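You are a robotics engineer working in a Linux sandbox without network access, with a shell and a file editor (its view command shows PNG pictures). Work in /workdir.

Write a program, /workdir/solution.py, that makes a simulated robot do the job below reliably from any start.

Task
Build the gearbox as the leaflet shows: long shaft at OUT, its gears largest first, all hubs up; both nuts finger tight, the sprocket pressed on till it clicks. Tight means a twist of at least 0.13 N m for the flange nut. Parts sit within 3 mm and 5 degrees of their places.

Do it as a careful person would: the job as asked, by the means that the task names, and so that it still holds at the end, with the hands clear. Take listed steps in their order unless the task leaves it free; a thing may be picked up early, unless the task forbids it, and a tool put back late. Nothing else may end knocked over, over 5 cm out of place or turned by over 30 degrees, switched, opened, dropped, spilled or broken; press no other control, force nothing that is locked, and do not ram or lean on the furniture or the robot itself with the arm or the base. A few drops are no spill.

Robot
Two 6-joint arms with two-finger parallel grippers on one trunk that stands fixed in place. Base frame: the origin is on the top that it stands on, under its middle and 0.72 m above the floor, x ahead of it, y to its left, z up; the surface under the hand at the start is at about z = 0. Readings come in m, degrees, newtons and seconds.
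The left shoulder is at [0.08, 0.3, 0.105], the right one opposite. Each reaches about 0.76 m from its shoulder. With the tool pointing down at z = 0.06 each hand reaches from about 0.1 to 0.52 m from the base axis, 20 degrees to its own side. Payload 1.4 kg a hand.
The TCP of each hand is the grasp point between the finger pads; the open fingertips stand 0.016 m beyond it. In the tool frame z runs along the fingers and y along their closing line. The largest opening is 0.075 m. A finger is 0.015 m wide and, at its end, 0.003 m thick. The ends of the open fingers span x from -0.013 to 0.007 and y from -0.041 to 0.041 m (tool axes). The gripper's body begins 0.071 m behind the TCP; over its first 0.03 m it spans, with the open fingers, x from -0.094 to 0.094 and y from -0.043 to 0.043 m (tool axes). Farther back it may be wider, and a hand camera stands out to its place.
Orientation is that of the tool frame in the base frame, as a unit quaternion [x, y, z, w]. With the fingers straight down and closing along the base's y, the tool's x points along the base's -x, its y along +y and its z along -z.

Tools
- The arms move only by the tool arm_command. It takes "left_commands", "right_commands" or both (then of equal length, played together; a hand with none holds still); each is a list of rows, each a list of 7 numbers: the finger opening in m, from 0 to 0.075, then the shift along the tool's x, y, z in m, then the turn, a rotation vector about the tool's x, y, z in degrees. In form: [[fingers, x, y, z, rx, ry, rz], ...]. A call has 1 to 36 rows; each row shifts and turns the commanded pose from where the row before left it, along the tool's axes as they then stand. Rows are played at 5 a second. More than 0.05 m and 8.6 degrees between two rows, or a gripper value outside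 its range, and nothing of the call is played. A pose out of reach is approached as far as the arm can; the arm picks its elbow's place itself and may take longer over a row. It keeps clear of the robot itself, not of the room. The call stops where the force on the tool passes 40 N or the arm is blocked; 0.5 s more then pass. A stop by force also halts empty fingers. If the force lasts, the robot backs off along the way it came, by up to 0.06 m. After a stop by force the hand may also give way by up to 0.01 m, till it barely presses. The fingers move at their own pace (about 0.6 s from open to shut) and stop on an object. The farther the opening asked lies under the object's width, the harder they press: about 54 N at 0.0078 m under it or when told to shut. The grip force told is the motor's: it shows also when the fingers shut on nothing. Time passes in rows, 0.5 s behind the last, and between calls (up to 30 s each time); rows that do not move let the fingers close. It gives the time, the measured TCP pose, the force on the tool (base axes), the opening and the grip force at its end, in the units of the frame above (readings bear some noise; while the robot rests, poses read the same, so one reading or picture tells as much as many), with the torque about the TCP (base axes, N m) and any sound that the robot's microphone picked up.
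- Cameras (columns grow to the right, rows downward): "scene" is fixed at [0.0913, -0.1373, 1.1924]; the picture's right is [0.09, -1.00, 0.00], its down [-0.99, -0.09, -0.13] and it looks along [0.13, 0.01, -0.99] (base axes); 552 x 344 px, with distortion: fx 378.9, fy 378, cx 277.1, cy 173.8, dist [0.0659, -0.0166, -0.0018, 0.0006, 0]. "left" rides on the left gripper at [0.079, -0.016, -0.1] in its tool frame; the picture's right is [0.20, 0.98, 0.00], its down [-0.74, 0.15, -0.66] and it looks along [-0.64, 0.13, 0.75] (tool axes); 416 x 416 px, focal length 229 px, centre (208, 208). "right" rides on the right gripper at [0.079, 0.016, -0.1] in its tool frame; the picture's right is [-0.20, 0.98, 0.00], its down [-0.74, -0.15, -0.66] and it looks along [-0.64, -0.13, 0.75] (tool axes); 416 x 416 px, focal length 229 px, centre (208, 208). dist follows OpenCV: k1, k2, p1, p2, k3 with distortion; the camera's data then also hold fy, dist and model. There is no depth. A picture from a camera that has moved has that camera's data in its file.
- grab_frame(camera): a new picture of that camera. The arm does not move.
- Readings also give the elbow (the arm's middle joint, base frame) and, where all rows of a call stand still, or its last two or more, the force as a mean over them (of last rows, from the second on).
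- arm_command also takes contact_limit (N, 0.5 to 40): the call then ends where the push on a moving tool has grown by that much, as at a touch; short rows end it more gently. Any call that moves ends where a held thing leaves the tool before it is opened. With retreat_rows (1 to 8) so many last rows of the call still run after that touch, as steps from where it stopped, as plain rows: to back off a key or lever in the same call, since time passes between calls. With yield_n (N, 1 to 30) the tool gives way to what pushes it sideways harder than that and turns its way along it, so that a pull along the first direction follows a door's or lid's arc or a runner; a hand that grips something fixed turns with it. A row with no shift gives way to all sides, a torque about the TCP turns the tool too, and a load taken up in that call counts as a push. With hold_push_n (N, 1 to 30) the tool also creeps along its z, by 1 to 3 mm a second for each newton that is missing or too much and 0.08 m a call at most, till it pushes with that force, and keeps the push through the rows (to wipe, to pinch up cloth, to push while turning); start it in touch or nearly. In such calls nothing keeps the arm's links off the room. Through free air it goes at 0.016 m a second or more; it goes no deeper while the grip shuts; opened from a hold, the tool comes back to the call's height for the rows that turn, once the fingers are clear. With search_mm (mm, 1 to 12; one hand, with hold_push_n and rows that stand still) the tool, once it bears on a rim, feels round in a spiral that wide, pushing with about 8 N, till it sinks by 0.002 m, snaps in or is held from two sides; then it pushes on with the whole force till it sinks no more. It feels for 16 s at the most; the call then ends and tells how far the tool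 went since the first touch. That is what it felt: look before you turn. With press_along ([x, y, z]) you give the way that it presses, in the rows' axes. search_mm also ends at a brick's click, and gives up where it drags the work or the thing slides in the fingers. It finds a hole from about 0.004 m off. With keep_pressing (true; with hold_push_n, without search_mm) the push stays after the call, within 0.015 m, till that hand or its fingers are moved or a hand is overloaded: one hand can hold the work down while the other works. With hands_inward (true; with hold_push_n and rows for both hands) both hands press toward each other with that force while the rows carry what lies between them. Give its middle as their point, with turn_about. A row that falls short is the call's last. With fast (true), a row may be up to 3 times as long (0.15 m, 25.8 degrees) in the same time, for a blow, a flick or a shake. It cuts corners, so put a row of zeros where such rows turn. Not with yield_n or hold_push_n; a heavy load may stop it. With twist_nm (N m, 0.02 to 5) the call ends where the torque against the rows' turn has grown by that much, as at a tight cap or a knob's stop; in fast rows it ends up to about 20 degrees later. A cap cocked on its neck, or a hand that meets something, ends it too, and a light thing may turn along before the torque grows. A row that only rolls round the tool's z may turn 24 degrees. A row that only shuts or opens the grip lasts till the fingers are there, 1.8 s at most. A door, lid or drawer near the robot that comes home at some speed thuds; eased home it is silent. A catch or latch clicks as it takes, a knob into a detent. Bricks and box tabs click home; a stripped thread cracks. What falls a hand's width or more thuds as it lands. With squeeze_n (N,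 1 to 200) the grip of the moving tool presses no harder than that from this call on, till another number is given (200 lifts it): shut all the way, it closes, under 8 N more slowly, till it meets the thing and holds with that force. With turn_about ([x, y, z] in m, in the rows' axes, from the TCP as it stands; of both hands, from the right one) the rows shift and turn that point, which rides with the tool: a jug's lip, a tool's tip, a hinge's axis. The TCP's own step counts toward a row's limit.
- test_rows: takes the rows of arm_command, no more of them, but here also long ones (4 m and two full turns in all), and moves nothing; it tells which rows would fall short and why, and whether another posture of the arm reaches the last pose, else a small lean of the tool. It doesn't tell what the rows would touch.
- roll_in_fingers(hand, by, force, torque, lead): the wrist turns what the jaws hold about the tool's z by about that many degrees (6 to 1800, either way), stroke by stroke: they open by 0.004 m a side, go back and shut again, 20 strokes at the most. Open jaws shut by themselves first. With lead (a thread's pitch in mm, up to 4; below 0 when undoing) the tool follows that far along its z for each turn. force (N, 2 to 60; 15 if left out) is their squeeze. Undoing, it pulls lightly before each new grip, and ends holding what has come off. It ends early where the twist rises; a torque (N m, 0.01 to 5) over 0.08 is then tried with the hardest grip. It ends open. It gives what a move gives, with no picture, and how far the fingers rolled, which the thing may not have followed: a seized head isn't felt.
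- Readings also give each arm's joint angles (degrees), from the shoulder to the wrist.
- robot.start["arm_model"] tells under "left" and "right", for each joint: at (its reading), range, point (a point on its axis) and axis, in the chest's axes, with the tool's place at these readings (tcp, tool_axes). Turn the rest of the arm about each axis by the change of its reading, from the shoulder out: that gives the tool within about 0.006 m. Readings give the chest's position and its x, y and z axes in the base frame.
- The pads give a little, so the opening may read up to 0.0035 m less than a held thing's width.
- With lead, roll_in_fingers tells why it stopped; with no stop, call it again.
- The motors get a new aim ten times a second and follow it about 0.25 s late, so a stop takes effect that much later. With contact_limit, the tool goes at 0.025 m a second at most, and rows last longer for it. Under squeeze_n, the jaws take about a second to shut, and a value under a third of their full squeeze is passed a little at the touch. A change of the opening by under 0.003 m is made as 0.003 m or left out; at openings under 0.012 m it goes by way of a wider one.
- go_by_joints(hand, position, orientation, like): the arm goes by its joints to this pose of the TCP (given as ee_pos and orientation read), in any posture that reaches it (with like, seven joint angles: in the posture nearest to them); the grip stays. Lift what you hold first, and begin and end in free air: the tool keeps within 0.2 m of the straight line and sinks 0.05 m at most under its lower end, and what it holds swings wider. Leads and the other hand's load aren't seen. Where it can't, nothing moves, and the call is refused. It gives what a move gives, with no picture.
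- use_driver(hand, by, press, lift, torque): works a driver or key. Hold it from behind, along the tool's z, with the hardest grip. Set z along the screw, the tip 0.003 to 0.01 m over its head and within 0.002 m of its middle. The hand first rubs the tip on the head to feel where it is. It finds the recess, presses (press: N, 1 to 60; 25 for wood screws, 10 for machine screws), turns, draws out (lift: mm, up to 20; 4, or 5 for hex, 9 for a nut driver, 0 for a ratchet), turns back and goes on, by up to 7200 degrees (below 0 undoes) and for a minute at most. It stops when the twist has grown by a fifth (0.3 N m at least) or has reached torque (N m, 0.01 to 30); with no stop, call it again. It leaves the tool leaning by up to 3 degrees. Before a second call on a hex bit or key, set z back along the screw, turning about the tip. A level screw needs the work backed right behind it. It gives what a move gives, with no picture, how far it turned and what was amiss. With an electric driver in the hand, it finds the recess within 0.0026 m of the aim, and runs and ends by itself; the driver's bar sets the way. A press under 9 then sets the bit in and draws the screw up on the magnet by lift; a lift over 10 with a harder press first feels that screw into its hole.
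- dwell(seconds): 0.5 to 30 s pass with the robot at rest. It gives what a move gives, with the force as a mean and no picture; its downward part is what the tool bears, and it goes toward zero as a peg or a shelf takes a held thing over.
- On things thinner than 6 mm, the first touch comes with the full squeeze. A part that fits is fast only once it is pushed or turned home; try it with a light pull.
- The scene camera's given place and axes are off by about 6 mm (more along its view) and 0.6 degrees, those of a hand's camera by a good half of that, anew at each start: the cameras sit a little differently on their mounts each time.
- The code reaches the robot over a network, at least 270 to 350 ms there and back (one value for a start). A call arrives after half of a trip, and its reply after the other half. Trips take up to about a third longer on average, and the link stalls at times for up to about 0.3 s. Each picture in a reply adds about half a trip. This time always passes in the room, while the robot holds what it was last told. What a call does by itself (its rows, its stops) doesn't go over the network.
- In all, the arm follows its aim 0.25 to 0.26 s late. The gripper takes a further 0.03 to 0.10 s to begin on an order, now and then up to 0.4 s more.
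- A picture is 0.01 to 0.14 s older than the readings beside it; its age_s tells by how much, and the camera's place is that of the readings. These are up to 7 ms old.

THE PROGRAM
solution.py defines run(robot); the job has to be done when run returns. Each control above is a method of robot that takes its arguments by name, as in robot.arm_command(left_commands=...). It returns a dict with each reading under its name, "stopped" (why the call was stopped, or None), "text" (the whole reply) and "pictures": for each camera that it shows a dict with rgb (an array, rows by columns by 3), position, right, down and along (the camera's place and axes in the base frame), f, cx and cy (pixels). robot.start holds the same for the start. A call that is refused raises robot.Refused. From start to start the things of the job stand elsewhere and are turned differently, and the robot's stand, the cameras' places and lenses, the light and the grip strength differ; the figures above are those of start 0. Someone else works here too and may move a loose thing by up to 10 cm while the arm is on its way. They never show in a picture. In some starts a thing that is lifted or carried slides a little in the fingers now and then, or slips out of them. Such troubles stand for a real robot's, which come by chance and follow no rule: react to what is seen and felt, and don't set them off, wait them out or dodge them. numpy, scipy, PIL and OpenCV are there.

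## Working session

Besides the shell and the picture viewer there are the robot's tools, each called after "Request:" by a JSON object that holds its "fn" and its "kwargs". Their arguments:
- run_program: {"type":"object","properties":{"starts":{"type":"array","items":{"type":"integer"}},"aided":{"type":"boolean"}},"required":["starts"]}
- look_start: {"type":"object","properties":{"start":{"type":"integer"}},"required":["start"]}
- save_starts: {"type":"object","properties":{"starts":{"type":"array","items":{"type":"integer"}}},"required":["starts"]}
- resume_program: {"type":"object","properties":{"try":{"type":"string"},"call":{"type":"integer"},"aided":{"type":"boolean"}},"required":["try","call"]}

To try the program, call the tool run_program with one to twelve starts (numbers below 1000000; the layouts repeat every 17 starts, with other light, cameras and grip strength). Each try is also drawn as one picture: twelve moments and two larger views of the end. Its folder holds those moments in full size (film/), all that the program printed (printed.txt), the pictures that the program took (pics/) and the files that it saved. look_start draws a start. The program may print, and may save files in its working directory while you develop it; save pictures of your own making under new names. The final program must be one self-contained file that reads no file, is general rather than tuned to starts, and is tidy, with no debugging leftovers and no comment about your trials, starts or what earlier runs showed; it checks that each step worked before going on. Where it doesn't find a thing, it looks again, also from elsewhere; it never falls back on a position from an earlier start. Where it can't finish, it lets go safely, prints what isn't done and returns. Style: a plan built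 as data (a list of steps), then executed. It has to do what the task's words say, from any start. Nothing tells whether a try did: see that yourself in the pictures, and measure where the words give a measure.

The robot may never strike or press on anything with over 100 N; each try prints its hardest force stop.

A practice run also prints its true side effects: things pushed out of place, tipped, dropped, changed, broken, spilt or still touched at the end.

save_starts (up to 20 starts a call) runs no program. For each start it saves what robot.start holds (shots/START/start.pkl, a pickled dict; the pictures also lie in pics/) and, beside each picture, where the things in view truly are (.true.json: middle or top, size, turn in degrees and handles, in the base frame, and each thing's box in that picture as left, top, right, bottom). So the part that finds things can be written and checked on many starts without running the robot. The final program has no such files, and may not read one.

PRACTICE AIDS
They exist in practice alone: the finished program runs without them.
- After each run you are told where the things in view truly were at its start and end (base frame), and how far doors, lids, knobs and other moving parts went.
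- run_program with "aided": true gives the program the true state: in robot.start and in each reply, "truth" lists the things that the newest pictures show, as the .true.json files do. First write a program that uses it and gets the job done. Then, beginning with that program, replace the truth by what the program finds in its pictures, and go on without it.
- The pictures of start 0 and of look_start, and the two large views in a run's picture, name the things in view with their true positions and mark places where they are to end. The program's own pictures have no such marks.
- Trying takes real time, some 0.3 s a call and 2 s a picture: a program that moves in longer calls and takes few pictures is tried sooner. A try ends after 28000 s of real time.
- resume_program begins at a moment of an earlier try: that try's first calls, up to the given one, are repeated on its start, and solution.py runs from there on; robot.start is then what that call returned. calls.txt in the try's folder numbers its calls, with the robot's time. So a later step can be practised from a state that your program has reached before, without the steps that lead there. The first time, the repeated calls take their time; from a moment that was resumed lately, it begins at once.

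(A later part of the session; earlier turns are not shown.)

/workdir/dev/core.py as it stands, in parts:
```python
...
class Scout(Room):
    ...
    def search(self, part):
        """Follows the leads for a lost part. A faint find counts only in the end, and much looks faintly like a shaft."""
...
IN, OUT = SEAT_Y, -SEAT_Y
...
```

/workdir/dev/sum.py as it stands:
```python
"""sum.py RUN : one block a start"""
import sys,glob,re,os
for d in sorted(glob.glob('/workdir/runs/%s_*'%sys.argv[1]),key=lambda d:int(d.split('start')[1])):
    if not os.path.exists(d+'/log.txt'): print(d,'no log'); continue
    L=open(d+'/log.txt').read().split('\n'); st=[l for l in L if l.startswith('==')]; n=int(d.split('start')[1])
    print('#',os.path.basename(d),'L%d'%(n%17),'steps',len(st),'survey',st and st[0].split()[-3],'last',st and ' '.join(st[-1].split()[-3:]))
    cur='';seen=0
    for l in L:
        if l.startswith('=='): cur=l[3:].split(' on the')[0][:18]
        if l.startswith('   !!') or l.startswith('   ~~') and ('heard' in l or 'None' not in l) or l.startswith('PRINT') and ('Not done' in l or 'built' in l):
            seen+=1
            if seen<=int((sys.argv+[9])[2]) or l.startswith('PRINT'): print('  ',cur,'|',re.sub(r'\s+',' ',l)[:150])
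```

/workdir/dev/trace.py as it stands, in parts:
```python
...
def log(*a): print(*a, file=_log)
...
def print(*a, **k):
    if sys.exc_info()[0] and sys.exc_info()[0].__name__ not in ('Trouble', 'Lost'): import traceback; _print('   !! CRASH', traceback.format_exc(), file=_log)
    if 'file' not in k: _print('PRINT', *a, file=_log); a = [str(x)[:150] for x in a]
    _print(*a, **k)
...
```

Request:
{"fn": "run_program", "kwargs": {"starts": [110,111,112,113,114,115,116,117,118,119,120,121], "aided": true}}

```text
start 110: the program ran to its end; ended at 1704 s after 710 calls; force stops 0; side effects: none; picture: runs/041_start110/film.png
truly, at the start (base frame, m): ball bearing middle [0.516, 0.235, 0.006], turned -165.0 degrees; short input shaft middle [0.51, 0.388, 0.059], turned -90.0 degrees; ball bearing middle [0.404, 0.345, 0.006], turned -112.0 degrees; long output shaft middle [0.51, 0.332, 0.07], turned -90.0 degrees; small red-hubbed gear middle [0.225, 0.36, 0.01], turned -116.0 degrees; large red-hubbed gear middle [0.284, -0.083, 0.01], turned -109.0 degrees; small yellow-hubbed gear middle [0.351, 0.458, 0.01], turned -151.0 degrees; large yellow-hubbed gear middle [0.118, 0.013, 0.01], turned 79.0 degrees; large blue-hubbed gear middle [0.232, 0.447, 0.01], turned 46.0 degrees; small blue-hubbed gear middle [0.39, -0.068, 0.01], turned -39.0 degrees; large green-hubbed gear middle [0.306, 0.308, 0.01], turned -87.0 degrees; small green-hubbed gear middle [0.379, 0.014, 0.01], turned 134.0 degrees; bearing bridge middle [0.25, 0.132, 0.006], turned 82.0 degrees; flange nut middle [0.512, 0.111, 0.006], turned -123.0 degrees; flange nut middle [0.559, 0.127, 0.006], turned 4.0 degrees; drive sprocket middle [0.555, -0.238, 0.008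], turned 158.0 degrees
truly, at the end (base frame, m): ball bearing middle [0.395, 0.185, 0.022], turned -139.0 degrees; short input shaft middle [0.395, 0.185, 0.067], turned -176.0 degrees; long output shaft middle [0.395, 0.135, 0.078], turned -96.0 degrees; small red-hubbed gear middle [0.395, 0.185, 0.041], turned -113.0 degrees; large red-hubbed gear middle [0.395, 0.135, 0.041], turned -59.0 degrees; small yellow-hubbed gear middle [0.396, 0.185, 0.06], turned -137.0 degrees; large yellow-hubbed gear middle [0.395, 0.135, 0.06], turned 171.0 degrees; large blue-hubbed gear middle [0.396, 0.185, 0.079], turned 36.0 degrees; small blue-hubbed gear middle [0.395, 0.135, 0.079], turned -31.0 degrees; large green-hubbed gear middle [0.395, 0.185, 0.098], turned -124.0 degrees; small green-hubbed gear middle [0.394, 0.135, 0.098], turned -178.0 degrees; bearing bridge middle [0.395, 0.16, 0.115], turned 90.0 degrees; flange nut middle [0.395, 0.248, 0.127], turned -54.0 degrees; flange nut middle [0.395, 0.072, 0.127], turned -4.0 degrees; drive sprocket middle [0.395, 0.135, 0.131], turned -107.0 degrees; clogged filter element middle [0.365, -0.805, 0.038], turned -90.0 degrees
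bearing on the OUT side: the left arm was stopped: stopped in row 5 (left hand): the held thing left the tool; the commanded pose is now the measured 
small blue gear on the OUT side: the left arm was stopped: stopped in row 4 (left hand): the held thing left the tool; the commanded pose is now the m
The gearbox is built.

start 111: the program ran to its end; ended at 1514 s after 687 calls; force stops 0; side effects: none; picture: runs/041_start111/film.png
truly, at the start (base frame, m): ball bearing middle [0.823, 0.235, 0.006], turned -177.0 degrees; short input shaft middle [0.635, 0.197, 0.059], turned -135.0 degrees; ball bearing middle [0.69, 0.345, 0.006], turned -44.0 degrees; long output shaft middle [0.595, 0.157, 0.07], turned -135.0 degrees; small red-hubbed gear middle [0.375, 0.416, 0.01], turned 178.0 degrees; large red-hubbed gear middle [0.105, 0.148, 0.01], turned 61.0 degrees; small yellow-hubbed gear middle [0.464, 0.335, 0.01], turned -87.0 degrees; large yellow-hubbed gear middle [0.211, 0.175, 0.01], turned -48.0 degrees; large blue-hubbed gear middle [0.467, 0.485, 0.01], turned 86.0 degrees; small blue-hubbed gear middle [0.265, -0.14, 0.01], turned 86.0 degrees; large green-hubbed gear middle [0.517, 0.248, 0.01], turned 164.0 degrees; small green-hubbed gear middle [0.317, -0.049, 0.01], turned 35.0 degrees; bearing bridge middle [0.278, 0.296, 0.006], turned -82.0 degrees; drive sprocket middle [0.194, -0.229, 0.008], turned 167.0 degrees; leaflet middle [0.503, -0.148, 0.133], turned -132.0 degrees
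truly, at the end (base frame, m): ball bearing middle [0.41, 0.134, 0.022], turned -178.0 degrees; short input shaft middle [0.41, 0.134, 0.067], turned -112.0 degrees; long output shaft middle [0.375, 0.099, 0.078], turned -179.0 degrees; small red-hubbed gear middle [0.41, 0.134, 0.041], turned 145.0 degrees; large red-hubbed gear middle [0.375, 0.099, 0.041], turned 178.0 degrees; small yellow-hubbed gear middle [0.41, 0.134, 0.06], turned -85.0 degrees; large yellow-hubbed gear middle [0.375, 0.099, 0.06], turned -70.0 degrees; large blue-hubbed gear middle [0.411, 0.134, 0.079], turned 55.0 degrees; small blue-hubbed gear middle [0.375, 0.099, 0.079], turned 178.0 degrees; large green-hubbed gear middle [0.41, 0.134, 0.098], turned 143.0 degrees; small green-hubbed gear middle [0.375, 0.099, 0.098], turned 97.0 degrees; bearing bridge middle [0.393, 0.116, 0.115], turned 45.0 degrees; flange nut middle [0.455, 0.179, 0.127], turned -61.0 degrees; flange nut middle [0.33, 0.054, 0.127], turned -26.0 degrees; drive sprocket middle [0.375, 0.099, 0.131], turned -76.0 degrees; leaflet middle [0.503, -0.148, 0.133], turned -132.0 degrees
large blue gear on the IN side: the large blue gear is not where it was
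The gearbox is built.

start 112: the program ran to its end; ended at 1632 s after 721 calls; force stops 0; side effects: none; picture: runs/041_start112/film.png
truly, at the start (base frame, m): ball bearing middle [0.477, 0.512, 0.006], turned 39.0 degrees; short input shaft middle [0.51, 0.388, 0.059], turned -90.0 degrees; ball bearing middle [0.61, 0.55, 0.006], turned 48.0 degrees; long output shaft middle [0.51, 0.332, 0.07], turned -90.0 degrees; small red-hubbed gear middle [0.28, 0.323, 0.01], turned 163.0 degrees; large red-hubbed gear middle [0.208, -0.198, 0.01], turned 122.0 degrees; small yellow-hubbed gear middle [0.404, 0.483, 0.01], turned -40.0 degrees; large yellow-hubbed gear middle [0.286, 0.018, 0.01], turned -90.0 degrees; large blue-hubbed gear middle [0.245, 0.47, 0.01], turned -34.0 degrees; small blue-hubbed gear middle [0.485, -0.17, 0.01], turned 5.0 degrees; large green-hubbed gear middle [0.356, 0.32, 0.01], turned -4.0 degrees; small green-hubbed gear middle [0.444, -0.082, 0.01], turned 63.0 degrees; bearing bridge middle [0.198, 0.175, 0.006], turned 19.0 degrees; flange nut middle [0.539, 0.008, 0.006], turned -67.0 degrees; flange nut middle [0.217, 0.022, 0.006], turned -118.0 degrees; drive sprocket middle [0.483, -0.279, 0.008], turned -52.0 degrees
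truly, at the end (base frame, m): short input shaft middle [0.395, 0.185, 0.067], turned -39.0 degrees; ball bearing middle [0.395, 0.185, 0.022], turned -21.0 degrees; long output shaft middle [0.395, 0.135, 0.078], turned -98.0 degrees; small red-hubbed gear middle [0.395, 0.185, 0.041], turned 155.0 degrees; large red-hubbed gear middle [0.395, 0.135, 0.041], turned -172.0 degrees; large yellow-hubbed gear middle [0.395, 0.135, 0.06], turned -45.0 degrees; large blue-hubbed gear middle [0.395, 0.185, 0.079], turned -88.0 degrees; small blue-hubbed gear middle [0.395, 0.135, 0.079], turned 78.0 degrees; large green-hubbed gear middle [0.396, 0.185, 0.098], turned -24.0 degrees; small green-hubbed gear middle [0.395, 0.135, 0.098], turned 85.0 degrees; bearing bridge middle [0.395, 0.16, 0.115], turned -90.0 degrees; flange nut middle [0.395, 0.072, 0.127], turned 43.0 degrees; flange nut middle [0.395, 0.248, 0.127], turned -50.0 degrees; drive sprocket middle [0.395, 0.135, 0.131], turned 43.0 degrees; clogged filter element middle [0.365, -0.805, 0.038], turned -90.0 degrees; clean filter element middle [0.28, -0.905, 0.038], turned -90.0 degrees
large green gear on the IN side: the large green gear is not where it was
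The gearbox is built.

start 113: the program ran to its end; ended at 1657 s after 730 calls; force stops 0; side effects: none; picture: runs/041_start113/film.png
truly, at the start (base frame, m): ball bearing middle [0.231, 0.408, 0.006], turned 125.0 degrees; short input shaft middle [0.46, 0.338, 0.059], turned -90.0 degrees; ball bearing middle [0.463, 0.205, 0.006], turned 80.0 degrees; long output shaft middle [0.46, 0.282, 0.07], turned -90.0 degrees; small red-hubbed gear middle [0.153, 0.162, 0.01], turned -125.0 degrees; large red-hubbed gear middle [0.188, -0.236, 0.01], turned -35.0 degrees; small yellow-hubbed gear middle [0.338, 0.422, 0.01], turned -88.0 degrees; large yellow-hubbed gear middle [0.129, -0.024, 0.01], turned -29.0 degrees; large blue-hubbed gear middle [0.183, 0.327, 0.01], turned 94.0 degrees; small blue-hubbed gear middle [0.399, -0.247, 0.01], turned 23.0 degrees; large green-hubbed gear middle [0.378, 0.289, 0.01], turned -161.0 degrees; bearing bridge middle [0.407, -0.084, 0.006], turned -90.0 degrees; flange nut middle [0.459, 0.114, 0.006], turned -135.0 degrees; flange nut middle [0.403, -0.312, 0.006], turned -16.0 degrees; drive sprocket middle [0.588, -0.154, 0.008], turned 101.0 degrees; leaflet middle [0.609, 0.104, 0.133], turned -89.0 degrees
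truly, at the end (base frame, m): short input shaft middle [0.345, 0.135, 0.067], turned -173.0 degrees; ball bearing middle [0.345, 0.135, 0.022], turned 116.0 degrees; long output shaft middle [0.345, 0.085, 0.078], turned -125.0 degrees; small red-hubbed gear middle [0.345, 0.135, 0.041], turned -58.0 degrees; large red-hubbed gear middle [0.345, 0.085, 0.041], turned 37.0 degrees; large yellow-hubbed gear middle [0.345, 0.085, 0.06], turned 46.0 degrees; large blue-hubbed gear middle [0.345, 0.135, 0.079], turned 64.0 degrees; small blue-hubbed gear middle [0.345, 0.085, 0.079], turned 102.0 degrees; large green-hubbed gear middle [0.345, 0.135, 0.098], turned 176.0 degrees; small green-hubbed gear middle [0.345, 0.084, 0.098], turned -150.0 degrees; bearing bridge middle [0.345, 0.11, 0.115], turned -90.0 degrees; flange nut middle [0.345, 0.198, 0.127], turned -60.0 degrees; flange nut middle [0.345, 0.022, 0.127], turned 32.0 degrees; drive sprocket middle [0.345, 0.085, 0.131], turned 109.0 degrees; clogged filter element middle [0.315, -0.855, 0.038], turned -90.0 degrees; clean filter element middle [0.23, -0.955, 0.038], turned -90.0 degrees
bearing on the OUT side: the bearing is not where it was
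bridge: the left arm was stopped: stopped in row 6 (left hand): the held thing left the tool; the commanded pose is now the measured one
The gearbox is built.

start 114: the program ran to its end; ended at 1473 s after 612 calls; force stops 0; side effects: none; picture: runs/041_start114/film.png
truly, at the start (base frame, m): ball bearing middle [0.455, 0.189, 0.006], turned -96.0 degrees; short input shaft middle [0.46, 0.338, 0.059], turned -90.0 degrees; ball bearing middle [0.372, 0.433, 0.006], turned 46.0 degrees; long output shaft middle [0.46, 0.282, 0.07], turned -90.0 degrees; small red-hubbed gear middle [0.192, 0.33, 0.01], turned 171.0 degrees; large red-hubbed gear middle [0.184, -0.213, 0.01], turned 51.0 degrees; large yellow-hubbed gear middle [0.099, 0.042, 0.01], turned 78.0 degrees; large blue-hubbed gear middle [0.193, 0.427, 0.01], turned -172.0 degrees; small blue-hubbed gear middle [0.329, -0.213, 0.01], turned -20.0 degrees; large green-hubbed gear middle [0.344, 0.333, 0.01], turned 100.0 degrees; small green-hubbed gear middle [0.395, -0.108, 0.01], turned -66.0 degrees; bearing bridge middle [0.116, 0.15, 0.006], turned 14.0 degrees; flange nut middle [0.252, 0.159, 0.006], turned -13.0 degrees; flange nut middle [0.247, 0.001, 0.006], turned -20.0 degrees; drive sprocket middle [0.461, -0.224, 0.008], turned -90.0 degrees; leaflet middle [0.635, 0.13, 0.133], turned -93.0 degrees
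truly, at the end (base frame, m): ball bearing middle [0.345, 0.135, 0.022], turned -88.0 degrees; short input shaft middle [0.345, 0.135, 0.067], turned -165.0 degrees; long output shaft middle [0.345, 0.085, 0.078], turned -123.0 degrees; small red-hubbed gear middle [0.345, 0.134, 0.041], turned 165.0 degrees; large red-hubbed gear middle [0.345, 0.085, 0.041], turned 126.0 degrees; small yellow-hubbed gear middle [0.345, 0.135, 0.06], turned 177.0 degrees; large yellow-hubbed gear middle [0.345, 0.085, 0.06], turned -141.0 degrees; large blue-hubbed gear middle [0.345, 0.135, 0.079], turned 123.0 degrees; small blue-hubbed gear middle [0.345, 0.085, 0.079], turned 64.0 degrees; large green-hubbed gear middle [0.345, 0.135, 0.098], turned 78.0 degrees; small green-hubbed gear middle [0.345, 0.085, 0.098], turned -57.0 degrees; bearing bridge middle [0.345, 0.11, 0.115], turned -90.0 degrees; flange nut middle [0.345, 0.198, 0.127], turned -63.0 degrees; flange nut middle [0.345, 0.022, 0.127], turned -28.0 degrees; drive sprocket middle [0.345, 0.085, 0.131], turned -21.0 degrees; clogged filter element middle [0.315, -0.855, 0.038], turned -90.0 degrees
small red gear on the IN side: the small red gear is not where it was
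The gearbox is built.

start 115: the program ran to its end; ended at 1468 s after 649 calls; force stops 0; side effects: none; picture: runs/041_start115/film.png
truly, at the start (base frame, m): ball bearing middle [0.34, 0.162, 0.006], turned -58.0 degrees; short input shaft middle [0.298, 0.069, 0.059], turned -45.0 degrees; ball bearing middle [0.111, 0.141, 0.006], turned -146.0 degrees; long output shaft middle [0.338, 0.03, 0.07], turned -45.0 degrees; small red-hubbed gear middle [0.178, -0.178, 0.01], turned 73.0 degrees; large red-hubbed gear middle [0.477, -0.555, 0.01], turned 172.0 degrees; small yellow-hubbed gear middle [0.142, 0.032, 0.01], turned 110.0 degrees; large yellow-hubbed gear middle [0.417, -0.458, 0.01], turned 87.0 degrees; large blue-hubbed gear middle [0.109, -0.076, 0.01], turned -76.0 degrees; small blue-hubbed gear middle [0.645, -0.394, 0.01], turned -56.0 degrees; large green-hubbed gear middle [0.274, -0.022, 0.01], turned -39.0 degrees; small green-hubbed gear middle [0.556, -0.35, 0.01], turned -29.0 degrees; bearing bridge middle [0.323, -0.283, 0.006], turned 137.0 degrees; flange nut middle [0.62, -0.187, 0.006], turned 151.0 degrees; drive sprocket middle [0.536, -0.208, 0.008], turned -71.0 degrees; leaflet middle [0.599, 0.028, 0.133], turned -46.0 degrees
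truly, at the end (base frame, m): ball bearing middle [0.361, -0.155, 0.022], turned -156.0 degrees; long output shaft middle [0.396, -0.191, 0.078], turned -74.0 degrees; small red-hubbed gear middle [0.361, -0.156, 0.041], turned 141.0 degrees; large red-hubbed gear middle [0.396, -0.191, 0.041], turned -125.0 degrees; small yellow-hubbed gear middle [0.361, -0.156, 0.06], turned 121.0 degrees; large yellow-hubbed gear middle [0.396, -0.191, 0.06], turned 166.0 degrees; large blue-hubbed gear middle [0.361, -0.156, 0.079], turned -79.0 degrees; small blue-hubbed gear middle [0.396, -0.191, 0.079], turned -19.0 degrees; large green-hubbed gear middle [0.361, -0.156, 0.098], turned -77.0 degrees; bearing bridge middle [0.378, -0.173, 0.115], turned 135.0 degrees; flange nut middle [0.316, -0.111, 0.127], turned 116.0 degrees; flange nut middle [0.441, -0.235, 0.127], turned 86.0 degrees; drive sprocket middle [0.396, -0.191, 0.131], turned -23.0 degrees
nut on the OUT side: the nut is not where it was
The gearbox is built.

start 116: the program ran to its end; ended at 1410 s after 610 calls; force stops 0; side effects: none; picture: runs/041_start116/film.png
truly, at the start (base frame, m): ball bearing middle [0.498, 0.456, 0.006], turned 122.0 degrees; ball bearing middle [0.647, 0.392, 0.006], turned -17.0 degrees; long output shaft middle [0.525, 0.157, 0.07], turned -135.0 degrees; small red-hubbed gear middle [0.361, 0.279, 0.01], turned 77.0 degrees; large red-hubbed gear middle [-0.087, 0.081, 0.01], turned -71.0 degrees; small yellow-hubbed gear middle [0.532, 0.37, 0.01], turned 152.0 degrees; large yellow-hubbed gear middle [0.1, 0.126, 0.01], turned -53.0 degrees; large blue-hubbed gear middle [0.421, 0.362, 0.01], turned 38.0 degrees; small blue-hubbed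 gear middle [0.163, -0.141, 0.01], turned 148.0 degrees; large green-hubbed gear middle [0.458, 0.249, 0.01], turned 97.0 degrees; small green-hubbed gear middle [0.162, 0.002, 0.01], turned -56.0 degrees; bearing bridge middle [0.229, 0.352, 0.006], turned -16.0 degrees; flange nut middle [0.117, 0.044, 0.006], turned -80.0 degrees; flange nut middle [0.208, 0.143, 0.006], turned -159.0 degrees; drive sprocket middle [0.327, -0.053, 0.008], turned -83.0 degrees; leaflet middle [0.517, -0.102, 0.133], turned -136.0 degrees
truly, at the end (base frame, m): short input shaft middle [0.34, 0.134, 0.067], turned -108.0 degrees; ball bearing middle [0.34, 0.134, 0.022], turned -43.0 degrees; long output shaft middle [0.304, 0.099, 0.078], turned -142.0 degrees; small red-hubbed gear middle [0.34, 0.134, 0.041], turned 71.0 degrees; large red-hubbed gear middle [0.304, 0.099, 0.041], turned -3.0 degrees; small yellow-hubbed gear middle [0.34, 0.134, 0.06], turned 136.0 degrees; large yellow-hubbed gear middle [0.304, 0.099, 0.06], turned -54.0 degrees; large blue-hubbed gear middle [0.34, 0.134, 0.079], turned 9.0 degrees; small blue-hubbed gear middle [0.304, 0.099, 0.079], turned 155.0 degrees; large green-hubbed gear middle [0.34, 0.135, 0.098], turned 77.0 degrees; small green-hubbed gear middle [0.305, 0.099, 0.098], turned 18.0 degrees; bearing bridge middle [0.322, 0.117, 0.115], turned 45.0 degrees; flange nut middle [0.26, 0.054, 0.127], turned -97.0 degrees; flange nut middle [0.384, 0.179, 0.127], turned -122.0 degrees; drive sprocket middle [0.304, 0.099, 0.131], turned -94.0 degrees; leaflet middle [0.517, -0.102, 0.133], turned -136.0 degrees
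large red gear on the OUT side: no free way for the left arm
The gearbox is built.

start 117: the program ran to its end; ended at 1606 s after 682 calls; force stops 0; side effects: none; picture: runs/041_start117/film.png
truly, at the start (base frame, m): ball bearing middle [0.488, 0.204, 0.006], turned -127.0 degrees; short input shaft middle [0.46, 0.338, 0.059], turned -90.0 degrees; ball bearing middle [0.344, 0.561, 0.006], turned 28.0 degrees; long output shaft middle [0.46, 0.282, 0.07], turned -90.0 degrees; small red-hubbed gear middle [0.269, 0.253, 0.01], turned -87.0 degrees; large red-hubbed gear middle [0.157, -0.23, 0.01], turned 169.0 degrees; small yellow-hubbed gear middle [0.452, 0.482, 0.01], turned 114.0 degrees; large yellow-hubbed gear middle [0.186, -0.096, 0.01], turned 122.0 degrees; large blue-hubbed gear middle [0.198, 0.452, 0.01], turned 113.0 degrees; small blue-hubbed gear middle [0.311, -0.053, 0.01], turned 136.0 degrees; large green-hubbed gear middle [0.351, 0.35, 0.01], turned -123.0 degrees; small green-hubbed gear middle [0.492, -0.001, 0.01], turned 51.0 degrees; bearing bridge middle [0.156, 0.115, 0.006], turned 50.0 degrees; flange nut middle [0.415, -0.233, 0.006], turned 79.0 degrees; flange nut middle [0.46, 0.084, 0.006], turned 66.0 degrees; drive sprocket middle [0.392, -0.304, 0.008], turned -14.0 degrees
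truly, at the end (base frame, m): ball bearing middle [0.345, 0.135, 0.022], turned -171.0 degrees; short input shaft middle [0.345, 0.135, 0.067], turned -171.0 degrees; long output shaft middle [0.345, 0.085, 0.078], turned -114.0 degrees; small red-hubbed gear middle [0.345, 0.135, 0.041], turned -77.0 degrees; large red-hubbed gear middle [0.345, 0.085, 0.041], turned -34.0 degrees; large yellow-hubbed gear middle [0.345, 0.085, 0.06], turned -163.0 degrees; large blue-hubbed gear middle [0.345, 0.136, 0.079], turned 101.0 degrees; small blue-hubbed gear middle [0.345, 0.085, 0.079], turned 158.0 degrees; large green-hubbed gear middle [0.345, 0.135, 0.098], turned -167.0 degrees; small green-hubbed gear middle [0.345, 0.085, 0.098], turned 63.0 degrees; bearing bridge middle [0.345, 0.11, 0.115], turned 90.0 degrees; flange nut middle [0.345, 0.022, 0.127], turned -149.0 degrees; flange nut middle [0.345, 0.198, 0.127], turned 117.0 degrees; drive sprocket middle [0.345, 0.085, 0.131], turned 82.0 degrees; clogged filter element middle [0.315, -0.855, 0.038], turned -90.0 degrees; clean filter element middle [0.23, -0.955, 0.038], turned -90.0 degrees
bearing on the IN side: the bearing is not where it was
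large red gear on the OUT side: the fingers did not close on the large red gear as they should
large red gear on the OUT side: the fingers did not close on the large red gear as they should
The gearbox is built.

start 118: the program ran to its end; ended at 1456 s after 648 calls; force stops 0; side effects: none; picture: runs/041_start118/film.png
truly, at the start (base frame, m): ball bearing middle [0.411, 0.228, 0.006], turned -13.0 degrees; short input shaft middle [0.51, -0.012, 0.059], turned -90.0 degrees; ball bearing middle [0.578, 0.009, 0.006], turned 139.0 degrees; long output shaft middle [0.51, -0.068, 0.07], turned -90.0 degrees; small red-hubbed gear middle [0.421, 0.033, 0.01], turned -73.0 degrees; large red-hubbed gear middle [0.235, -0.623, 0.01], turned 137.0 degrees; small yellow-hubbed gear middle [0.341, 0.09, 0.01], turned -66.0 degrees; large yellow-hubbed gear middle [0.253, -0.421, 0.01], turned -121.0 degrees; large blue-hubbed gear middle [0.227, 0.034, 0.01], turned -59.0 degrees; small blue-hubbed gear middle [0.472, -0.602, 0.01], turned 58.0 degrees; large green-hubbed gear middle [0.425, -0.054, 0.01], turned 32.0 degrees; small green-hubbed gear middle [0.352, -0.429, 0.01], turned -15.0 degrees; bearing bridge middle [0.19, -0.162, 0.006], turned 165.0 degrees; flange nut middle [0.45, -0.402, 0.006], turned 35.0 degrees; flange nut middle [0.301, -0.506, 0.006], turned -103.0 degrees; drive sprocket middle [0.527, -0.247, 0.008], turned 63.0 degrees
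truly, at the end (base frame, m): ball bearing middle [0.395, -0.215, 0.022], turned 171.0 degrees; short input shaft middle [0.395, -0.215, 0.067], turned -78.0 degrees; long output shaft middle [0.395, -0.265, 0.078], turned -99.0 degrees; large red-hubbed gear middle [0.396, -0.265, 0.041], turned -158.0 degrees; large yellow-hubbed gear middle [0.395, -0.265, 0.06], turned -85.0 degrees; large blue-hubbed gear middle [0.395, -0.215, 0.079], turned -78.0 degrees; small blue-hubbed gear middle [0.396, -0.265, 0.079], turned 130.0 degrees; large green-hubbed gear middle [0.395, -0.215, 0.098], turned 17.0 degrees; bearing bridge middle [0.395, -0.24, 0.115], turned 90.0 degrees; flange nut middle [0.395, -0.328, 0.127], turned 13.0 degrees; flange nut middle [0.395, -0.152, 0.127], turned -78.0 degrees; drive sprocket middle [0.395, -0.265, 0.131], turned 112.0 degrees; label feeder middle [0.346, 0.69, 0.038], turned -90.0 degrees
small red gear on the IN side: the small red gear is not where it was
The gearbox is built.

start 119: the program ran to its end; ended at 1345 s after 595 calls; force stops 0; side effects: none; picture: runs/041_start119/film.png
truly, at the start (base frame, m): ball bearing middle [0.138, -0.089, 0.006], turned 146.0 degrees; short input shaft middle [0.51, -0.012, 0.059], turned -90.0 degrees; ball bearing middle [0.554, 0.088, 0.006], turned -179.0 degrees; long output shaft middle [0.51, -0.068, 0.07], turned -90.0 degrees; small red-hubbed gear middle [0.29, -0.09, 0.01], turned 106.0 degrees; large red-hubbed gear middle [0.261, -0.633, 0.01], turned -132.0 degrees; small yellow-hubbed gear middle [0.412, 0.07, 0.01], turned -113.0 degrees; large yellow-hubbed gear middle [0.263, -0.487, 0.01], turned -93.0 degrees; large blue-hubbed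 gear middle [0.262, 0.068, 0.01], turned -47.0 degrees; small blue-hubbed gear middle [0.391, -0.546, 0.01], turned 4.0 degrees; large green-hubbed gear middle [0.368, -0.06, 0.01], turned 171.0 degrees; small green-hubbed gear middle [0.247, -0.325, 0.01], turned -58.0 degrees; bearing bridge middle [0.203, -0.227, 0.006], turned -177.0 degrees; flange nut middle [0.435, -0.643, 0.006], turned -104.0 degrees; flange nut middle [0.507, -0.222, 0.006], turned 146.0 degrees; drive sprocket middle [0.524, -0.556, 0.008], turned -89.0 degrees
truly, at the end (base frame, m): ball bearing middle [0.395, -0.265, 0.022], turned 110.0 degrees; short input shaft middle [0.395, -0.215, 0.067], turned -76.0 degrees; ball bearing middle [0.395, -0.215, 0.022], turned 53.0 degrees; long output shaft middle [0.395, -0.265, 0.078], turned -95.0 degrees; small red-hubbed gear middle [0.395, -0.215, 0.041], turned 101.0 degrees; large red-hubbed gear middle [0.396, -0.265, 0.041], turned -61.0 degrees; large yellow-hubbed gear middle [0.395, -0.265, 0.06], turned -35.0 degrees; large blue-hubbed gear middle [0.395, -0.215, 0.079], turned -77.0 degrees; small blue-hubbed gear middle [0.396, -0.265, 0.079], turned 65.0 degrees; large green-hubbed gear middle [0.395, -0.215, 0.098], turned 156.0 degrees; small green-hubbed gear middle [0.396, -0.265, 0.098], turned -21.0 degrees; bearing bridge middle [0.395, -0.24, 0.115], turned -90.0 degrees; flange nut middle [0.395, -0.328, 0.127], turned -108.0 degrees; flange nut middle [0.395, -0.152, 0.127], turned 64.0 degrees; drive sprocket middle [0.395, -0.265, 0.131], turned -54.0 degrees; points carton middle [0.155, 0.7, 0.01], turned -82.0 degrees
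The gearbox is built.

start 120: the program ran to its end; ended at 1522 s after 633 calls; force stops 1, the hardest at 40 N; side effects: none; picture: runs/041_start120/film.png
truly, at the start (base frame, m): ball bearing middle [0.493, 0.189, 0.006], turned -162.0 degrees; short input shaft middle [0.51, -0.012, 0.059], turned -90.0 degrees; ball bearing middle [0.519, -0.181, 0.006], turned 48.0 degrees; long output shaft middle [0.51, -0.068, 0.07], turned -90.0 degrees; small red-hubbed gear middle [0.175, -0.01, 0.01], turned 73.0 degrees; large red-hubbed gear middle [0.341, -0.628, 0.01], turned -23.0 degrees; small yellow-hubbed gear middle [0.393, 0.052, 0.01], turned -96.0 degrees; large yellow-hubbed gear middle [0.257, -0.534, 0.01], turned 89.0 degrees; large blue-hubbed gear middle [0.309, 0.111, 0.01], turned 17.0 degrees; small blue-hubbed gear middle [0.357, -0.54, 0.01], turned 82.0 degrees; large green-hubbed gear middle [0.311, -0.088, 0.01], turned -148.0 degrees; small green-hubbed gear middle [0.424, -0.461, 0.01], turned -119.0 degrees; bearing bridge middle [0.279, -0.306, 0.006], turned 102.0 degrees; flange nut middle [0.482, -0.261, 0.006], turned 174.0 degrees; flange nut middle [0.407, -0.38, 0.006], turned -158.0 degrees; drive sprocket middle [0.492, -0.382, 0.008], turned -9.0 degrees
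truly, at the end (base frame, m): ball bearing middle [0.395, -0.215, 0.022], turned 60.0 degrees; short input shaft middle [0.395, -0.215, 0.067], turned -72.0 degrees; long output shaft middle [0.396, -0.265, 0.078], turned -92.0 degrees; small red-hubbed gear middle [0.395, -0.215, 0.041], turned 50.0 degrees; large red-hubbed gear middle [0.396, -0.265, 0.041], turned 36.0 degrees; small yellow-hubbed gear middle [0.395, -0.215, 0.06], turned -143.0 degrees; large yellow-hubbed gear middle [0.395, -0.265, 0.06], turned 148.0 degrees; large blue-hubbed gear middle [0.395, -0.215, 0.079], turned -51.0 degrees; small blue-hubbed gear middle [0.396, -0.265, 0.079], turned 136.0 degrees; large green-hubbed gear middle [0.395, -0.215, 0.098], turned -179.0 degrees; bearing bridge middle [0.395, -0.24, 0.115], turned -90.0 degrees; flange nut middle [0.395, -0.328, 0.127], turned 74.0 degrees; flange nut middle [0.395, -0.152, 0.127], turned -17.0 degrees; drive sprocket middle [0.396, -0.265, 0.131], turned -15.0 degrees; label feeder middle [0.346, 0.69, 0.038], turned -90.0 degrees
The gearbox is built.

start 121: the program ran to its end; ended at 1639 s after 728 calls; force stops 0; side effects: none; picture: runs/041_start121/film.png
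truly, at the start (base frame, m): ball bearing middle [0.653, 0.41, 0.006], turned 166.0 degrees; short input shaft middle [0.51, 0.388, 0.059], turned -90.0 degrees; ball bearing middle [0.393, 0.5, 0.006], turned -102.0 degrees; long output shaft middle [0.51, 0.332, 0.07], turned -90.0 degrees; small red-hubbed gear middle [0.302, 0.339, 0.01], turned 25.0 degrees; large red-hubbed gear middle [0.23, -0.228, 0.01], turned -56.0 degrees; small yellow-hubbed gear middle [0.295, 0.419, 0.01], turned -38.0 degrees; large yellow-hubbed gear middle [0.255, 0.039, 0.01], turned 88.0 degrees; large blue-hubbed gear middle [0.15, 0.364, 0.01], turned 85.0 degrees; small blue-hubbed gear middle [0.341, -0.287, 0.01], turned 119.0 degrees; large green-hubbed gear middle [0.401, 0.366, 0.01], turned 5.0 degrees; small green-hubbed gear middle [0.481, 0.002, 0.01], turned 148.0 degrees; bearing bridge middle [0.182, 0.148, 0.006], turned 164.0 degrees; flange nut middle [0.494, -0.127, 0.006], turned -40.0 degrees; flange nut middle [0.536, 0.272, 0.006], turned -172.0 degrees; drive sprocket middle [0.378, -0.154, 0.008], turned -127.0 degrees
truly, at the end (base frame, m): ball bearing middle [0.395, 0.185, 0.022], turned 157.0 degrees; short input shaft middle [0.395, 0.186, 0.067], turned 128.0 degrees; long output shaft middle [0.395, 0.135, 0.078], turned -87.0 degrees; small red-hubbed gear middle [0.395, 0.186, 0.041], turned 14.0 degrees; large red-hubbed gear middle [0.395, 0.135, 0.041], turned 14.0 degrees; small yellow-hubbed gear middle [0.395, 0.185, 0.06], turned -31.0 degrees; large yellow-hubbed gear middle [0.395, 0.135, 0.06], turned 148.0 degrees; large blue-hubbed gear middle [0.395, 0.186, 0.079], turned 5.0 degrees; small blue-hubbed gear middle [0.395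, 0.135, 0.079], turned -158.0 degrees; large green-hubbed gear middle [0.395, 0.186, 0.098], turned -36.0 degrees; small green-hubbed gear middle [0.395, 0.135, 0.098], turned 134.0 degrees; bearing bridge middle [0.395, 0.161, 0.115], turned 90.0 degrees; flange nut middle [0.395, 0.072, 0.127], turned -18.0 degrees; flange nut middle [0.395, 0.248, 0.127], turned -172.0 degrees; drive sprocket middle [0.395, 0.135, 0.131], turned -94.0 degrees; clogged filter element middle [0.365, -0.805, 0.038], turned -90.0 degrees
large red gear on the OUT side: the fingers did not close on the large red gear as they should
The gearbox is built.
```

```bash
cd /workdir; python dev/sum.py 041 12 | grep -v "heard\|built" | cut -c1-190; grep -n "~~" runs/041_start120/log.txt | cut -c1-220 | head
```

```text
# 041_start110 L8 steps 16 survey 238.3 last 1591.6 call 659
   bearing |  ~~ 68 {'stopped in row 5 (left hand)': 'the held thing left the tool; the commanded pose is now the measured one'} stopped in row 5 (left hand): the 
   small blue gear |  ~~ 341 {'stopped in row 4 (left hand)': 'the held thing left the tool; the commanded pose is now the measured one'} stopped in row 4 (left hand): the
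# 041_start111 L9 steps 16 survey 97.1 last 1399.2 call 628
# 041_start112 L10 steps 16 survey 237.2 last 1530.9 call 673
# 041_start113 L11 steps 16 survey 174.2 last 1535.0 call 676
   bridge 877.8 call  |  ~~ 441 {'stopped in row 6 (left hand)': 'the held thing left the tool; the commanded pose is now the measured one'} stopped in row 6 (left hand): the
# 041_start114 L12 steps 16 survey 140.2 last 1356.2 call 558
# 041_start115 L13 steps 16 survey 117.1 last 1398.0 call 611
# 041_start116 L14 steps 16 survey 117.5 last 1340.7 call 572
# 041_start117 L15 steps 16 survey 211.5 last 1502.3 call 632
   large red gear |  !! 239 close_on the fingers did not close on the large red gear as they should
   large red gear |  !! 265 close_on the fingers did not close on the large red gear as they should
# 041_start118 L16 steps 16 survey 155.6 last 1391.0 call 614
# 041_start119 L0 steps 16 survey 124.3 last 1277.8 call 559
# 041_start120 L1 steps 16 survey 225.0 last 1461.8 call 602
# 041_start121 L2 steps 16 survey 220.6 last 1547.7 call 685
   large red gear |  !! 247 close_on the fingers did not close on the large red gear as they should
120:   ~~ 239 {'stopped in row 2 (right hand)': 'the force on the tool passed its limit at 40 N (the readings are from after the stop); the'} stopped in row 2 (right hand): the force on the tool passed its limit  [389.6 
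238:   ~~ 500 {'stopped in row 10 (right hand)': 'the torque grew by the amount asked; the commanded pose is now the measured one'} stopped in row 10 (right hand): the torque grew by the amount asked; t [ 402.7 -133.7  1
241:   ~~ 504 {'stopped in row 3 (right hand)': 'the torque grew by the amount asked; the commanded pose is now the measured one'} stopped in row 3 (right hand): the torque grew by the amount asked; th [ 401.3 -134.9  14
280:   ~~ 595 {'stopped in row 11 (right hand)': 'the torque grew by the amount asked; the commanded pose is now the measured one'} stopped in row 11 (right hand): the torque grew by the amount asked; t [ 409.6 -311.3  1
283:   ~~ 599 {'stopped in row 3 (right hand)': 'the torque grew by the amount asked; the commanded pose is now the measured one'} stopped in row 3 (right hand): the torque grew by the amount asked; th [ 407.  -311.9  14
294:   ~~ 619  None [ 403.1 -248.1  147.1] [1.1 0.  7.5] [-0.1 -0.6]
295:   ~~ 620  None [ 403.  -248.5  146.7] [-0.3 -0.6 10.1] [ 0.  -0.3]
296:   ~~ 621  None [ 402.9 -247.7  146.5] [ 0.1 -0.1 15.1] [-0.  -0.3]
297:   ~~ 622  None [ 402.8 -247.7  146.1] [-0.5 -0.1 19.2] [-0.  -0.3]
298:   ~~ 623 {'heard': 'snap'} None [ 402.8 -248.   144.8] [-0.8  0.7 22.3] [-0.1  0.1]
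```

```bash
cd /workdir; f(){ awk -v a=$2 -v b=$3 '{n=$1; if($1=="!!"||$1=="~~")n=$2; if(n+0>=a&&n+0<=b || (p&&$1=="PRINT"))print; p=(n+0>=a&&n+0<=b)}' runs/041_start$1/log.txt | sed 's/  */ /g' | cut -c1-230; echo; }; f 117 222 285; f 121 230 266; f 120 222 246
```

```text
 223 look l60 [True, True] large red gear [ -0.1 -0. 157.2 -0. -24.5 146.8] at [334.6 82.5 146.4] true [344. 86.] z[145. 165.] tilt 1 yaw -34.0
 224 push aim 134.8 got [ 0.3 -0.2 157.3 0.3 -24.8 134. ] F [ 0.2 -0.5 -1.8]
 226 push aim 30.3 got [ -1. 0.8 157.5 0.3 -25.1 44.5] F [-1.7 0.7 7.4]
 227 push aim 30.3 got [ -0.6 0.9 161.8 0.4 -25.5 44.7] F [-1.4 0. 6.1]
 228 push aim 30.3 got [ -0.9 -0.2 152.7 0.8 -24.6 44.7] F [-0.7 -1.3 7.9]
 229 push aim 30.3 got [ -0.7 0.9 159.5 0.5 -25.5 44.4] F [-1.2 -0.1 7.2]
 230 push aim 30.3 got [ -0.8 0.3 155.3 0.5 -25.1 44.6] F [-0.9 -0.2 8.2]
 234 look l61 [True] large red gear [ 3.3 -9.3 155.2 0.6 -26.6 36.4] at [335.1 80.4 36.1] true [346. 82.] z[28. 62.] tilt 9 yaw -36.0
 234 lies_home False
 !! 239 close_on the fingers did not close on the large red gear as they should
PRINT large red gear on the OUT side: the fingers did not close on the large red gear as they should
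 245 look l62 [True] large red gear [ 1.9 -4.2 155.6 0.5 -25.6 38.1] at [335. 81.4 37.8] true [345. 84.] z[35. 61.] tilt 4 yaw -36.0
 245 lies_home False
 250 close_on left large red gear w 24.6 tilt 25 yaw -8 at [334.7 79.2 37.8]
 252 push aim 30.3 got [ -0.6 0.6 155.7 0.2 -27.8 37.8] F [ 0. -4.3 11.6]
 253 push aim 30.3 got [ 0.1 1.2 160.2 0.2 -27.6 37.6] F [ 0.5 -3.1 10.8]
 254 push aim 30.3 got [ -0.3 1.6 152.5 0.2 -26.8 37.4] F [-0.5 -2. 10.1]
 255 push aim 30.3 got [ -0. 1.7 158.5 0.3 -27. 37.4] F [ 0.4 -1.7 10.9]
 256 push aim 30.3 got [ 0. 1.6 154.7 0.2 -26.8 37.4] F [-1.1 -2.3 11.2]
 260 look l63 [True] large red gear [ 2. 4.7 154.8 0.5 -24.6 32. ] at [335.1 82.3 31.7] true [345. 86.] z[29. 53.] tilt 3 yaw -35.0
 260 lies_home False
 !! 265 close_on the fingers did not close on the large red gear as they should
PRINT large red gear on the OUT side: the fingers did not close on the large red gear as they should
 271 look l64 [True] large red gear [ -0.3 2.2 154.9 0.4 -24.7 32.3] at [334.9 82.2 32. ] true [345. 86.] z[30. 51.] tilt 1 yaw -35.0
 271 lies_home True
 274 look l65 [] 
 274 adopt small yellow gear True [440. 480.5]
 274 inspect small yellow gear at [439. 479.3 0. ] -> True fallen False lean 0 score 0.00 [0. 0. 9.5] true [452. 482.] z[ 0. 19.] tilt 0 yaw 114.0
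 277 look l66 [True] small yellow gear [ -0. -0. -0. 105.4 373.8 0.5] at [440. 480.6 0.1] true [452. 482.] z[ 0. 19.] tilt 0 yaw 114.0
 280 look l67 [True] small yellow gear [ -0. -0. 0. 104.9 373.1 0.5] at [439.6 479.8 0.1] true [452. 482.] z[ 0. 19.] tilt 0 yaw 114.0

 230 look l64 [True, True] large red gear [ -0.1 0.3 67.2 0.3 -25.9 147. ] at [391.9 130.7 146.9] true [395. 134.] z[146. 166.] tilt 1 yaw 11.0
 231 look l65 [True, True] large red gear [ -0.1 0.3 67.2 0.2 -25.9 147.1] at [391.8 130.7 146.9] true [395. 134.] z[146. 166.] tilt 1 yaw 11.0
 232 push aim 135.1 got [ -0. 0.1 67.3 0.4 -25.6 136.7] F [ 1.2 -1.1 -1.5]
 234 push aim 30.7 got [ -0. 0.2 67.7 0.8 -25.6 40.5] F [-1.7 -0.5 3.3]
 235 push aim 30.7 got [ -0.1 0.2 72.1 0.8 -26.3 40.4] F [ 0.2 -0.7 2.4]
 236 push aim 30.7 got [ -0. -0.4 63.2 1.7 -25.3 40.3] F [-1. -1. 3.5]
 237 push aim 30.7 got [ -0.3 0.3 69.9 1.2 -25.6 39.8] F [-0.4 0.3 1.8]
 238 push aim 30.7 got [ -0.5 -0.5 65.5 2.1 -25.3 40.4] F [-0.2 -0.7 1.6]
 242 look l66 [True] large red gear [ 6.6 -4.3 65.5 0.3 -27. 34.8] at [391.8 129.7 34.7] true [395. 132.] z[29. 60.] tilt 9 yaw 6.0
 242 lies_home False
 !! 247 close_on the fingers did not close on the large red gear as they should
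PRINT large red gear on the OUT side: the fingers did not close on the large red gear as they should
 253 look l67 [True] large red gear [ -0.6 -0.1 65.4 0.2 -24.9 31.9] at [391.8 131.8 31.8] true [395. 136.] z[31. 50.] tilt 0 yaw 14.0
 253 lies_home True
 256 look l68 [] 
 256 adopt large yellow gear True [249.6 35.1]
 256 adopt sprocket True [ 375.6 -158.9]
 258 look l69 [] 
 258 adopt large green gear True [396. 369.8]
 258 adopt small yellow gear True [292. 421.8]
 260 look l70 [True] small yellow gear [ -0. 0. 0.2 -97.8 262.5 0.2] at [294.3 419.4 -0.1] true [295. 419.] z[ 0. 19.] tilt 0 yaw -38.0
 263 look l71 [True] small yellow gear [ -0. 0.1 0.2 -98.1 262.1 0.1] at [294. 419. -0.1] true [295. 419.] z[ 0. 19.] tilt 0 yaw -38.0

 222 push aim 30.4 got [ -0. -0.3 52.6 3.1 -24.2 40. ] F [-1.4 -1.2 5.2]
 223 push aim 30.4 got [ -0.1 0. 56.7 2.9 -24.5 37.1] F [-2.1 -0.1 2.4]
 227 look r59 [True] large red gear [ 0.7 1.7 56.7 0.6 -24.9 31.3] at [ 404.9 -248.2 31. ] true [ 396. -265.] z[31. 50.] tilt 0 yaw 36.0
 227 lies_home True
 231 look r60 [True] small yellow gear [ 0. -0.1 -2.2 -1.7 293. 0.5] at [390.7 69.4 0.2] true [393. 52.] z[ 0. 19.] tilt 0 yaw -96.0
 233 look r61 [True] small yellow gear [ -0. -0.2 -2.2 -1.9 293. 0.5] at [390.5 69.5 0.2] true [393. 52.] z[ 0. 19.] tilt 0 yaw -96.0
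 ~~ 239 {'stopped in row 2 (right hand)': 'the force on the tool passed its limit at 40 N (the readings are from after the stop); the'} stopped in row 2 (right hand): the force on the tool passed its limit [389.6 67.8 28.6] [-1.1 
 239 close_on right small yellow gear w 24.3 tilt 20 yaw 45 at [390.9 69.1 0.2]
 241 look r62 [True, None] small yellow gear [ 0.2 -0.9 -52. -3.3 23.8 148.8] at [ 399.3 -199.6 148.6] true [ 392. -216.] z[147. 167.] tilt 1 yaw -143.0
 245 look r63 [True, None] small yellow gear [ -0.3 0.6 -52.4 -0.4 26. 125.9] at [ 402.1 -197.3 125.6] true [ 396. -214.] z[123. 144.] tilt 2 yaw -143.0
```

```bash
cd /workdir; sed -n '232,243p' runs/041_start120/calls.txt | cut -c1-260; grep -n "^   ~~ 239" runs/041_start120/log.txt | cut -c200-400; cat > dev/ms.py <<'E'
import glob,re,collections,sys
C=collections.defaultdict(list)
for f in sorted(glob.glob('/workdir/runs/03[2-4]*/log.txt')+glob.glob('/workdir/runs/04[1-9]*/log.txt')):
    cur=None
    for l in open(f):
        if l.startswith('=='): cur=l[3:].split(' on the')[0] if 'gear on the OUT' in l else None; seq=[]; done=False
        m=re.search(r'push aim (\S+) got \[(.*?)\]',l)
        if cur and m and not done and float(m[1])<100: seq.append(float(m[2].split()[-1])-float(m[1]))
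        if cur and 'lies_home' in l and not done: done=True; C[cur].append((len(seq),'True' in l,round(seq[-1]) if seq else None))
for k,v in C.items(): print(k,len(v),sorted(collections.Counter((a,b) for a,b,c in v).items()),[c for a,b,c in v if a==5])
E
python dev/ms.py
```

```text
232 576.8 s arm_command
233 577.1 s grab_frame
234 579.1 s arm_command
235 580.4 s arm_command
236 581.7 s arm_command
237 583.0 s arm_command
238 584.3 s arm_command
239 585.6 s arm_command
240 590.5 s arm_command
241 590.8 s grab_frame
242 593.4 s arm_command
243 594.6 s arm_command
ed its limit  [389.6  67.8  28.6] [-1.1 -0.5  0.2] None
large red gear 33 [((1, True), 7), ((2, True), 4), ((5, False), 8), ((5, True), 14)] [8, 11, 12, 15, 11, 10, 15, 11, 11, 11, 10, 10, 13, 8, 11, 11, 9, 10, 11, 11, 14, 10]
large yellow gear 33 [((1, False), 2), ((1, True), 20), ((2, True), 9), ((3, True), 2)] []
small blue gear 33 [((1, True), 18), ((2, True), 13), ((3, True), 2)] []
small green gear 33 [((1, True), 25), ((2, True), 6), ((3, True), 1), ((4, True), 1)] []
```

```bash
cd /workdir; cat > dev/ms2.py <<'E'
import glob,re,collections,sys
R=[]
for f in sorted(glob.glob('/workdir/runs/03[2-4]*/log.txt')+glob.glob('/workdir/runs/04[1-9]*/log.txt')):
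    cur=None
    for l in open(f):
        if l.startswith('=='): cur='large red gear on the OUT' in l; seq=[]; done=False
        if not cur or done: continue
        m=re.search(r'close_on (\w).* tilt (\d+) yaw (\S+)',l)
        if m: g=m.groups()
        m=re.search(r'push aim (\S+) got \[(.*?)\] F \[(.*?)\]',l)
        if m and float(m[1])<100: seq.append((float(m[2].split()[-1]),float(m[3].split()[-1])))
        if ' look ' in l: last=l
        if 'lies_home' in l:
            done=True; t=re.search(r'z\[(.*?)\] tilt (\d+)',last)
            R.append((int(f.split('start')[1].split('/')[0])%17,f.split('/')[3],g,' '.join('%.1f/%.0f'%s for s in seq),l.split()[-1],t and t.groups()))
for r in sorted(R): print(*r)
E
python dev/ms2.py
```

```text
0 032_start51 ('r', '30', '-60') 38.8/3 38.7/4 39.0/5 38.9/4 38.9/4 True ('31. 50.', '0')
0 041_start119 ('r', '35', '-60') 39.6/4 36.9/0 True ('31. 50.', '0')
1 032_start52 ('r', '35', '-45') 40.5/4 35.9/3 True ('31. 50.', '0')
1 033_start52 ('r', '30', '-45') 41.0/6 39.9/5 40.2/5 41.1/6 40.9/6 True ('31. 50.', '0')
1 041_start120 ('r', '35', '-45') 40.0/5 37.1/2 True ('31. 50.', '0')
2 032_start53 ('l', '30', '-75') 41.5/6 41.8/5 41.7/5 41.6/5 41.6/5 True ('31. 50.', '0')
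2 041_start121 ('l', '30', '-75') 40.5/3 40.4/2 40.3/4 39.8/2 40.4/2 False ('29. 60.', '9')
3 033_start54 ('l', '35', '-180') 36.4/1 True ('31. 50.', '0')
4 032_start55 ('l', '35', '-75') 35.5/-1 True ('31. 50.', '0')
4 033_start55 ('l', '35', '-75') 36.4/-0 True ('31. 50.', '0')
5 032_start56 ('l', '30', '-75') 42.2/5 42.1/6 42.3/5 42.3/4 42.1/5 True ('31. 50.', '0')
6 032_start57 ('l', '25', '-75') 45.6/7 45.7/6 45.4/6 45.2/6 45.4/6 True ('31. 50.', '0')
6 033_start57 ('l', '30', '-75') 41.3/2 41.7/4 41.5/4 41.9/4 41.5/2 True ('31. 50.', '0')
7 032_start58 ('r', '35', '-75') 39.9/2 36.1/1 True ('31. 50.', '0')
8 032_start59 ('l', '30', '-60') 41.5/6 41.6/6 41.6/4 42.0/5 41.7/6 False ('35. 61.', '4')
8 041_start110 ('l', '30', '-60') 41.3/6 40.9/5 41.3/5 40.8/4 41.1/6 False ('33. 61.', '5')
9 032_start60 ('l', '30', '-150') 40.9/3 40.9/4 40.9/3 41.1/3 40.4/3 True ('31. 50.', '0')
9 033_start60 ('l', '30', '-150') 40.4/4 40.9/4 40.1/4 41.0/4 40.5/4 False ('38. 60.', '2')
9 041_start111 ('l', '30', '-150') 41.4/4 42.0/6 41.5/4 42.1/5 42.0/6 True ('31. 50.', '0')
10 032_start61 ('l', '25', '-75') 45.1/5 45.0/7 44.4/5 45.1/7 44.9/7 True ('31. 50.', '0')
10 041_start112 ('l', '30', '-75') 39.4/2 40.0/2 39.4/4 39.5/2 39.7/3 True ('31. 50.', '0')
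11 032_start62 ('l', '30', '-75') 41.5/4 41.6/3 41.4/6 41.7/5 41.3/6 True ('31. 50.', '0')
11 041_start113 ('l', '30', '-75') 40.5/3 40.2/3 40.1/5 40.2/4 40.3/4 False ('37. 61.', '3')
12 033_start63 ('l', '35', '-75') 35.1/2 True ('31. 50.', '0')
12 041_start114 ('l', '30', '-75') 41.4/5 42.1/5 41.5/5 41.8/4 42.0/7 True ('31. 50.', '0')
13 033_start64 ('r', '30', '-30') 40.9/8 41.0/6 40.8/6 39.7/3 40.6/6 False ('34. 60.', '5')
13 041_start115 ('r', '30', '-30') 41.2/6 41.1/5 41.0/4 41.2/5 41.2/3 True ('31. 50.', '0')
14 033_start65 ('l', '45', '-105') 32.5/-2 True ('31. 50.', '0')
14 041_start116 ('l', '45', '-105') 34.4/-2 True ('31. 50.', '0')
15 033_start66 ('l', '30', '-75') 42.9/5 43.3/6 42.9/7 43.1/6 43.0/6 False ('35. 61.', '4')
15 041_start117 ('l', '25', '-75') 44.5/7 44.7/6 44.7/8 44.4/7 44.6/8 False ('28. 62.', '9')
16 033_start67 ('r', '30', '-60') 38.6/5 38.9/5 38.6/5 38.4/5 38.5/5 True ('31. 50.', '0')
16 041_start118 ('r', '35', '-60') 34.6/2 True ('31. 50.', '0')
```

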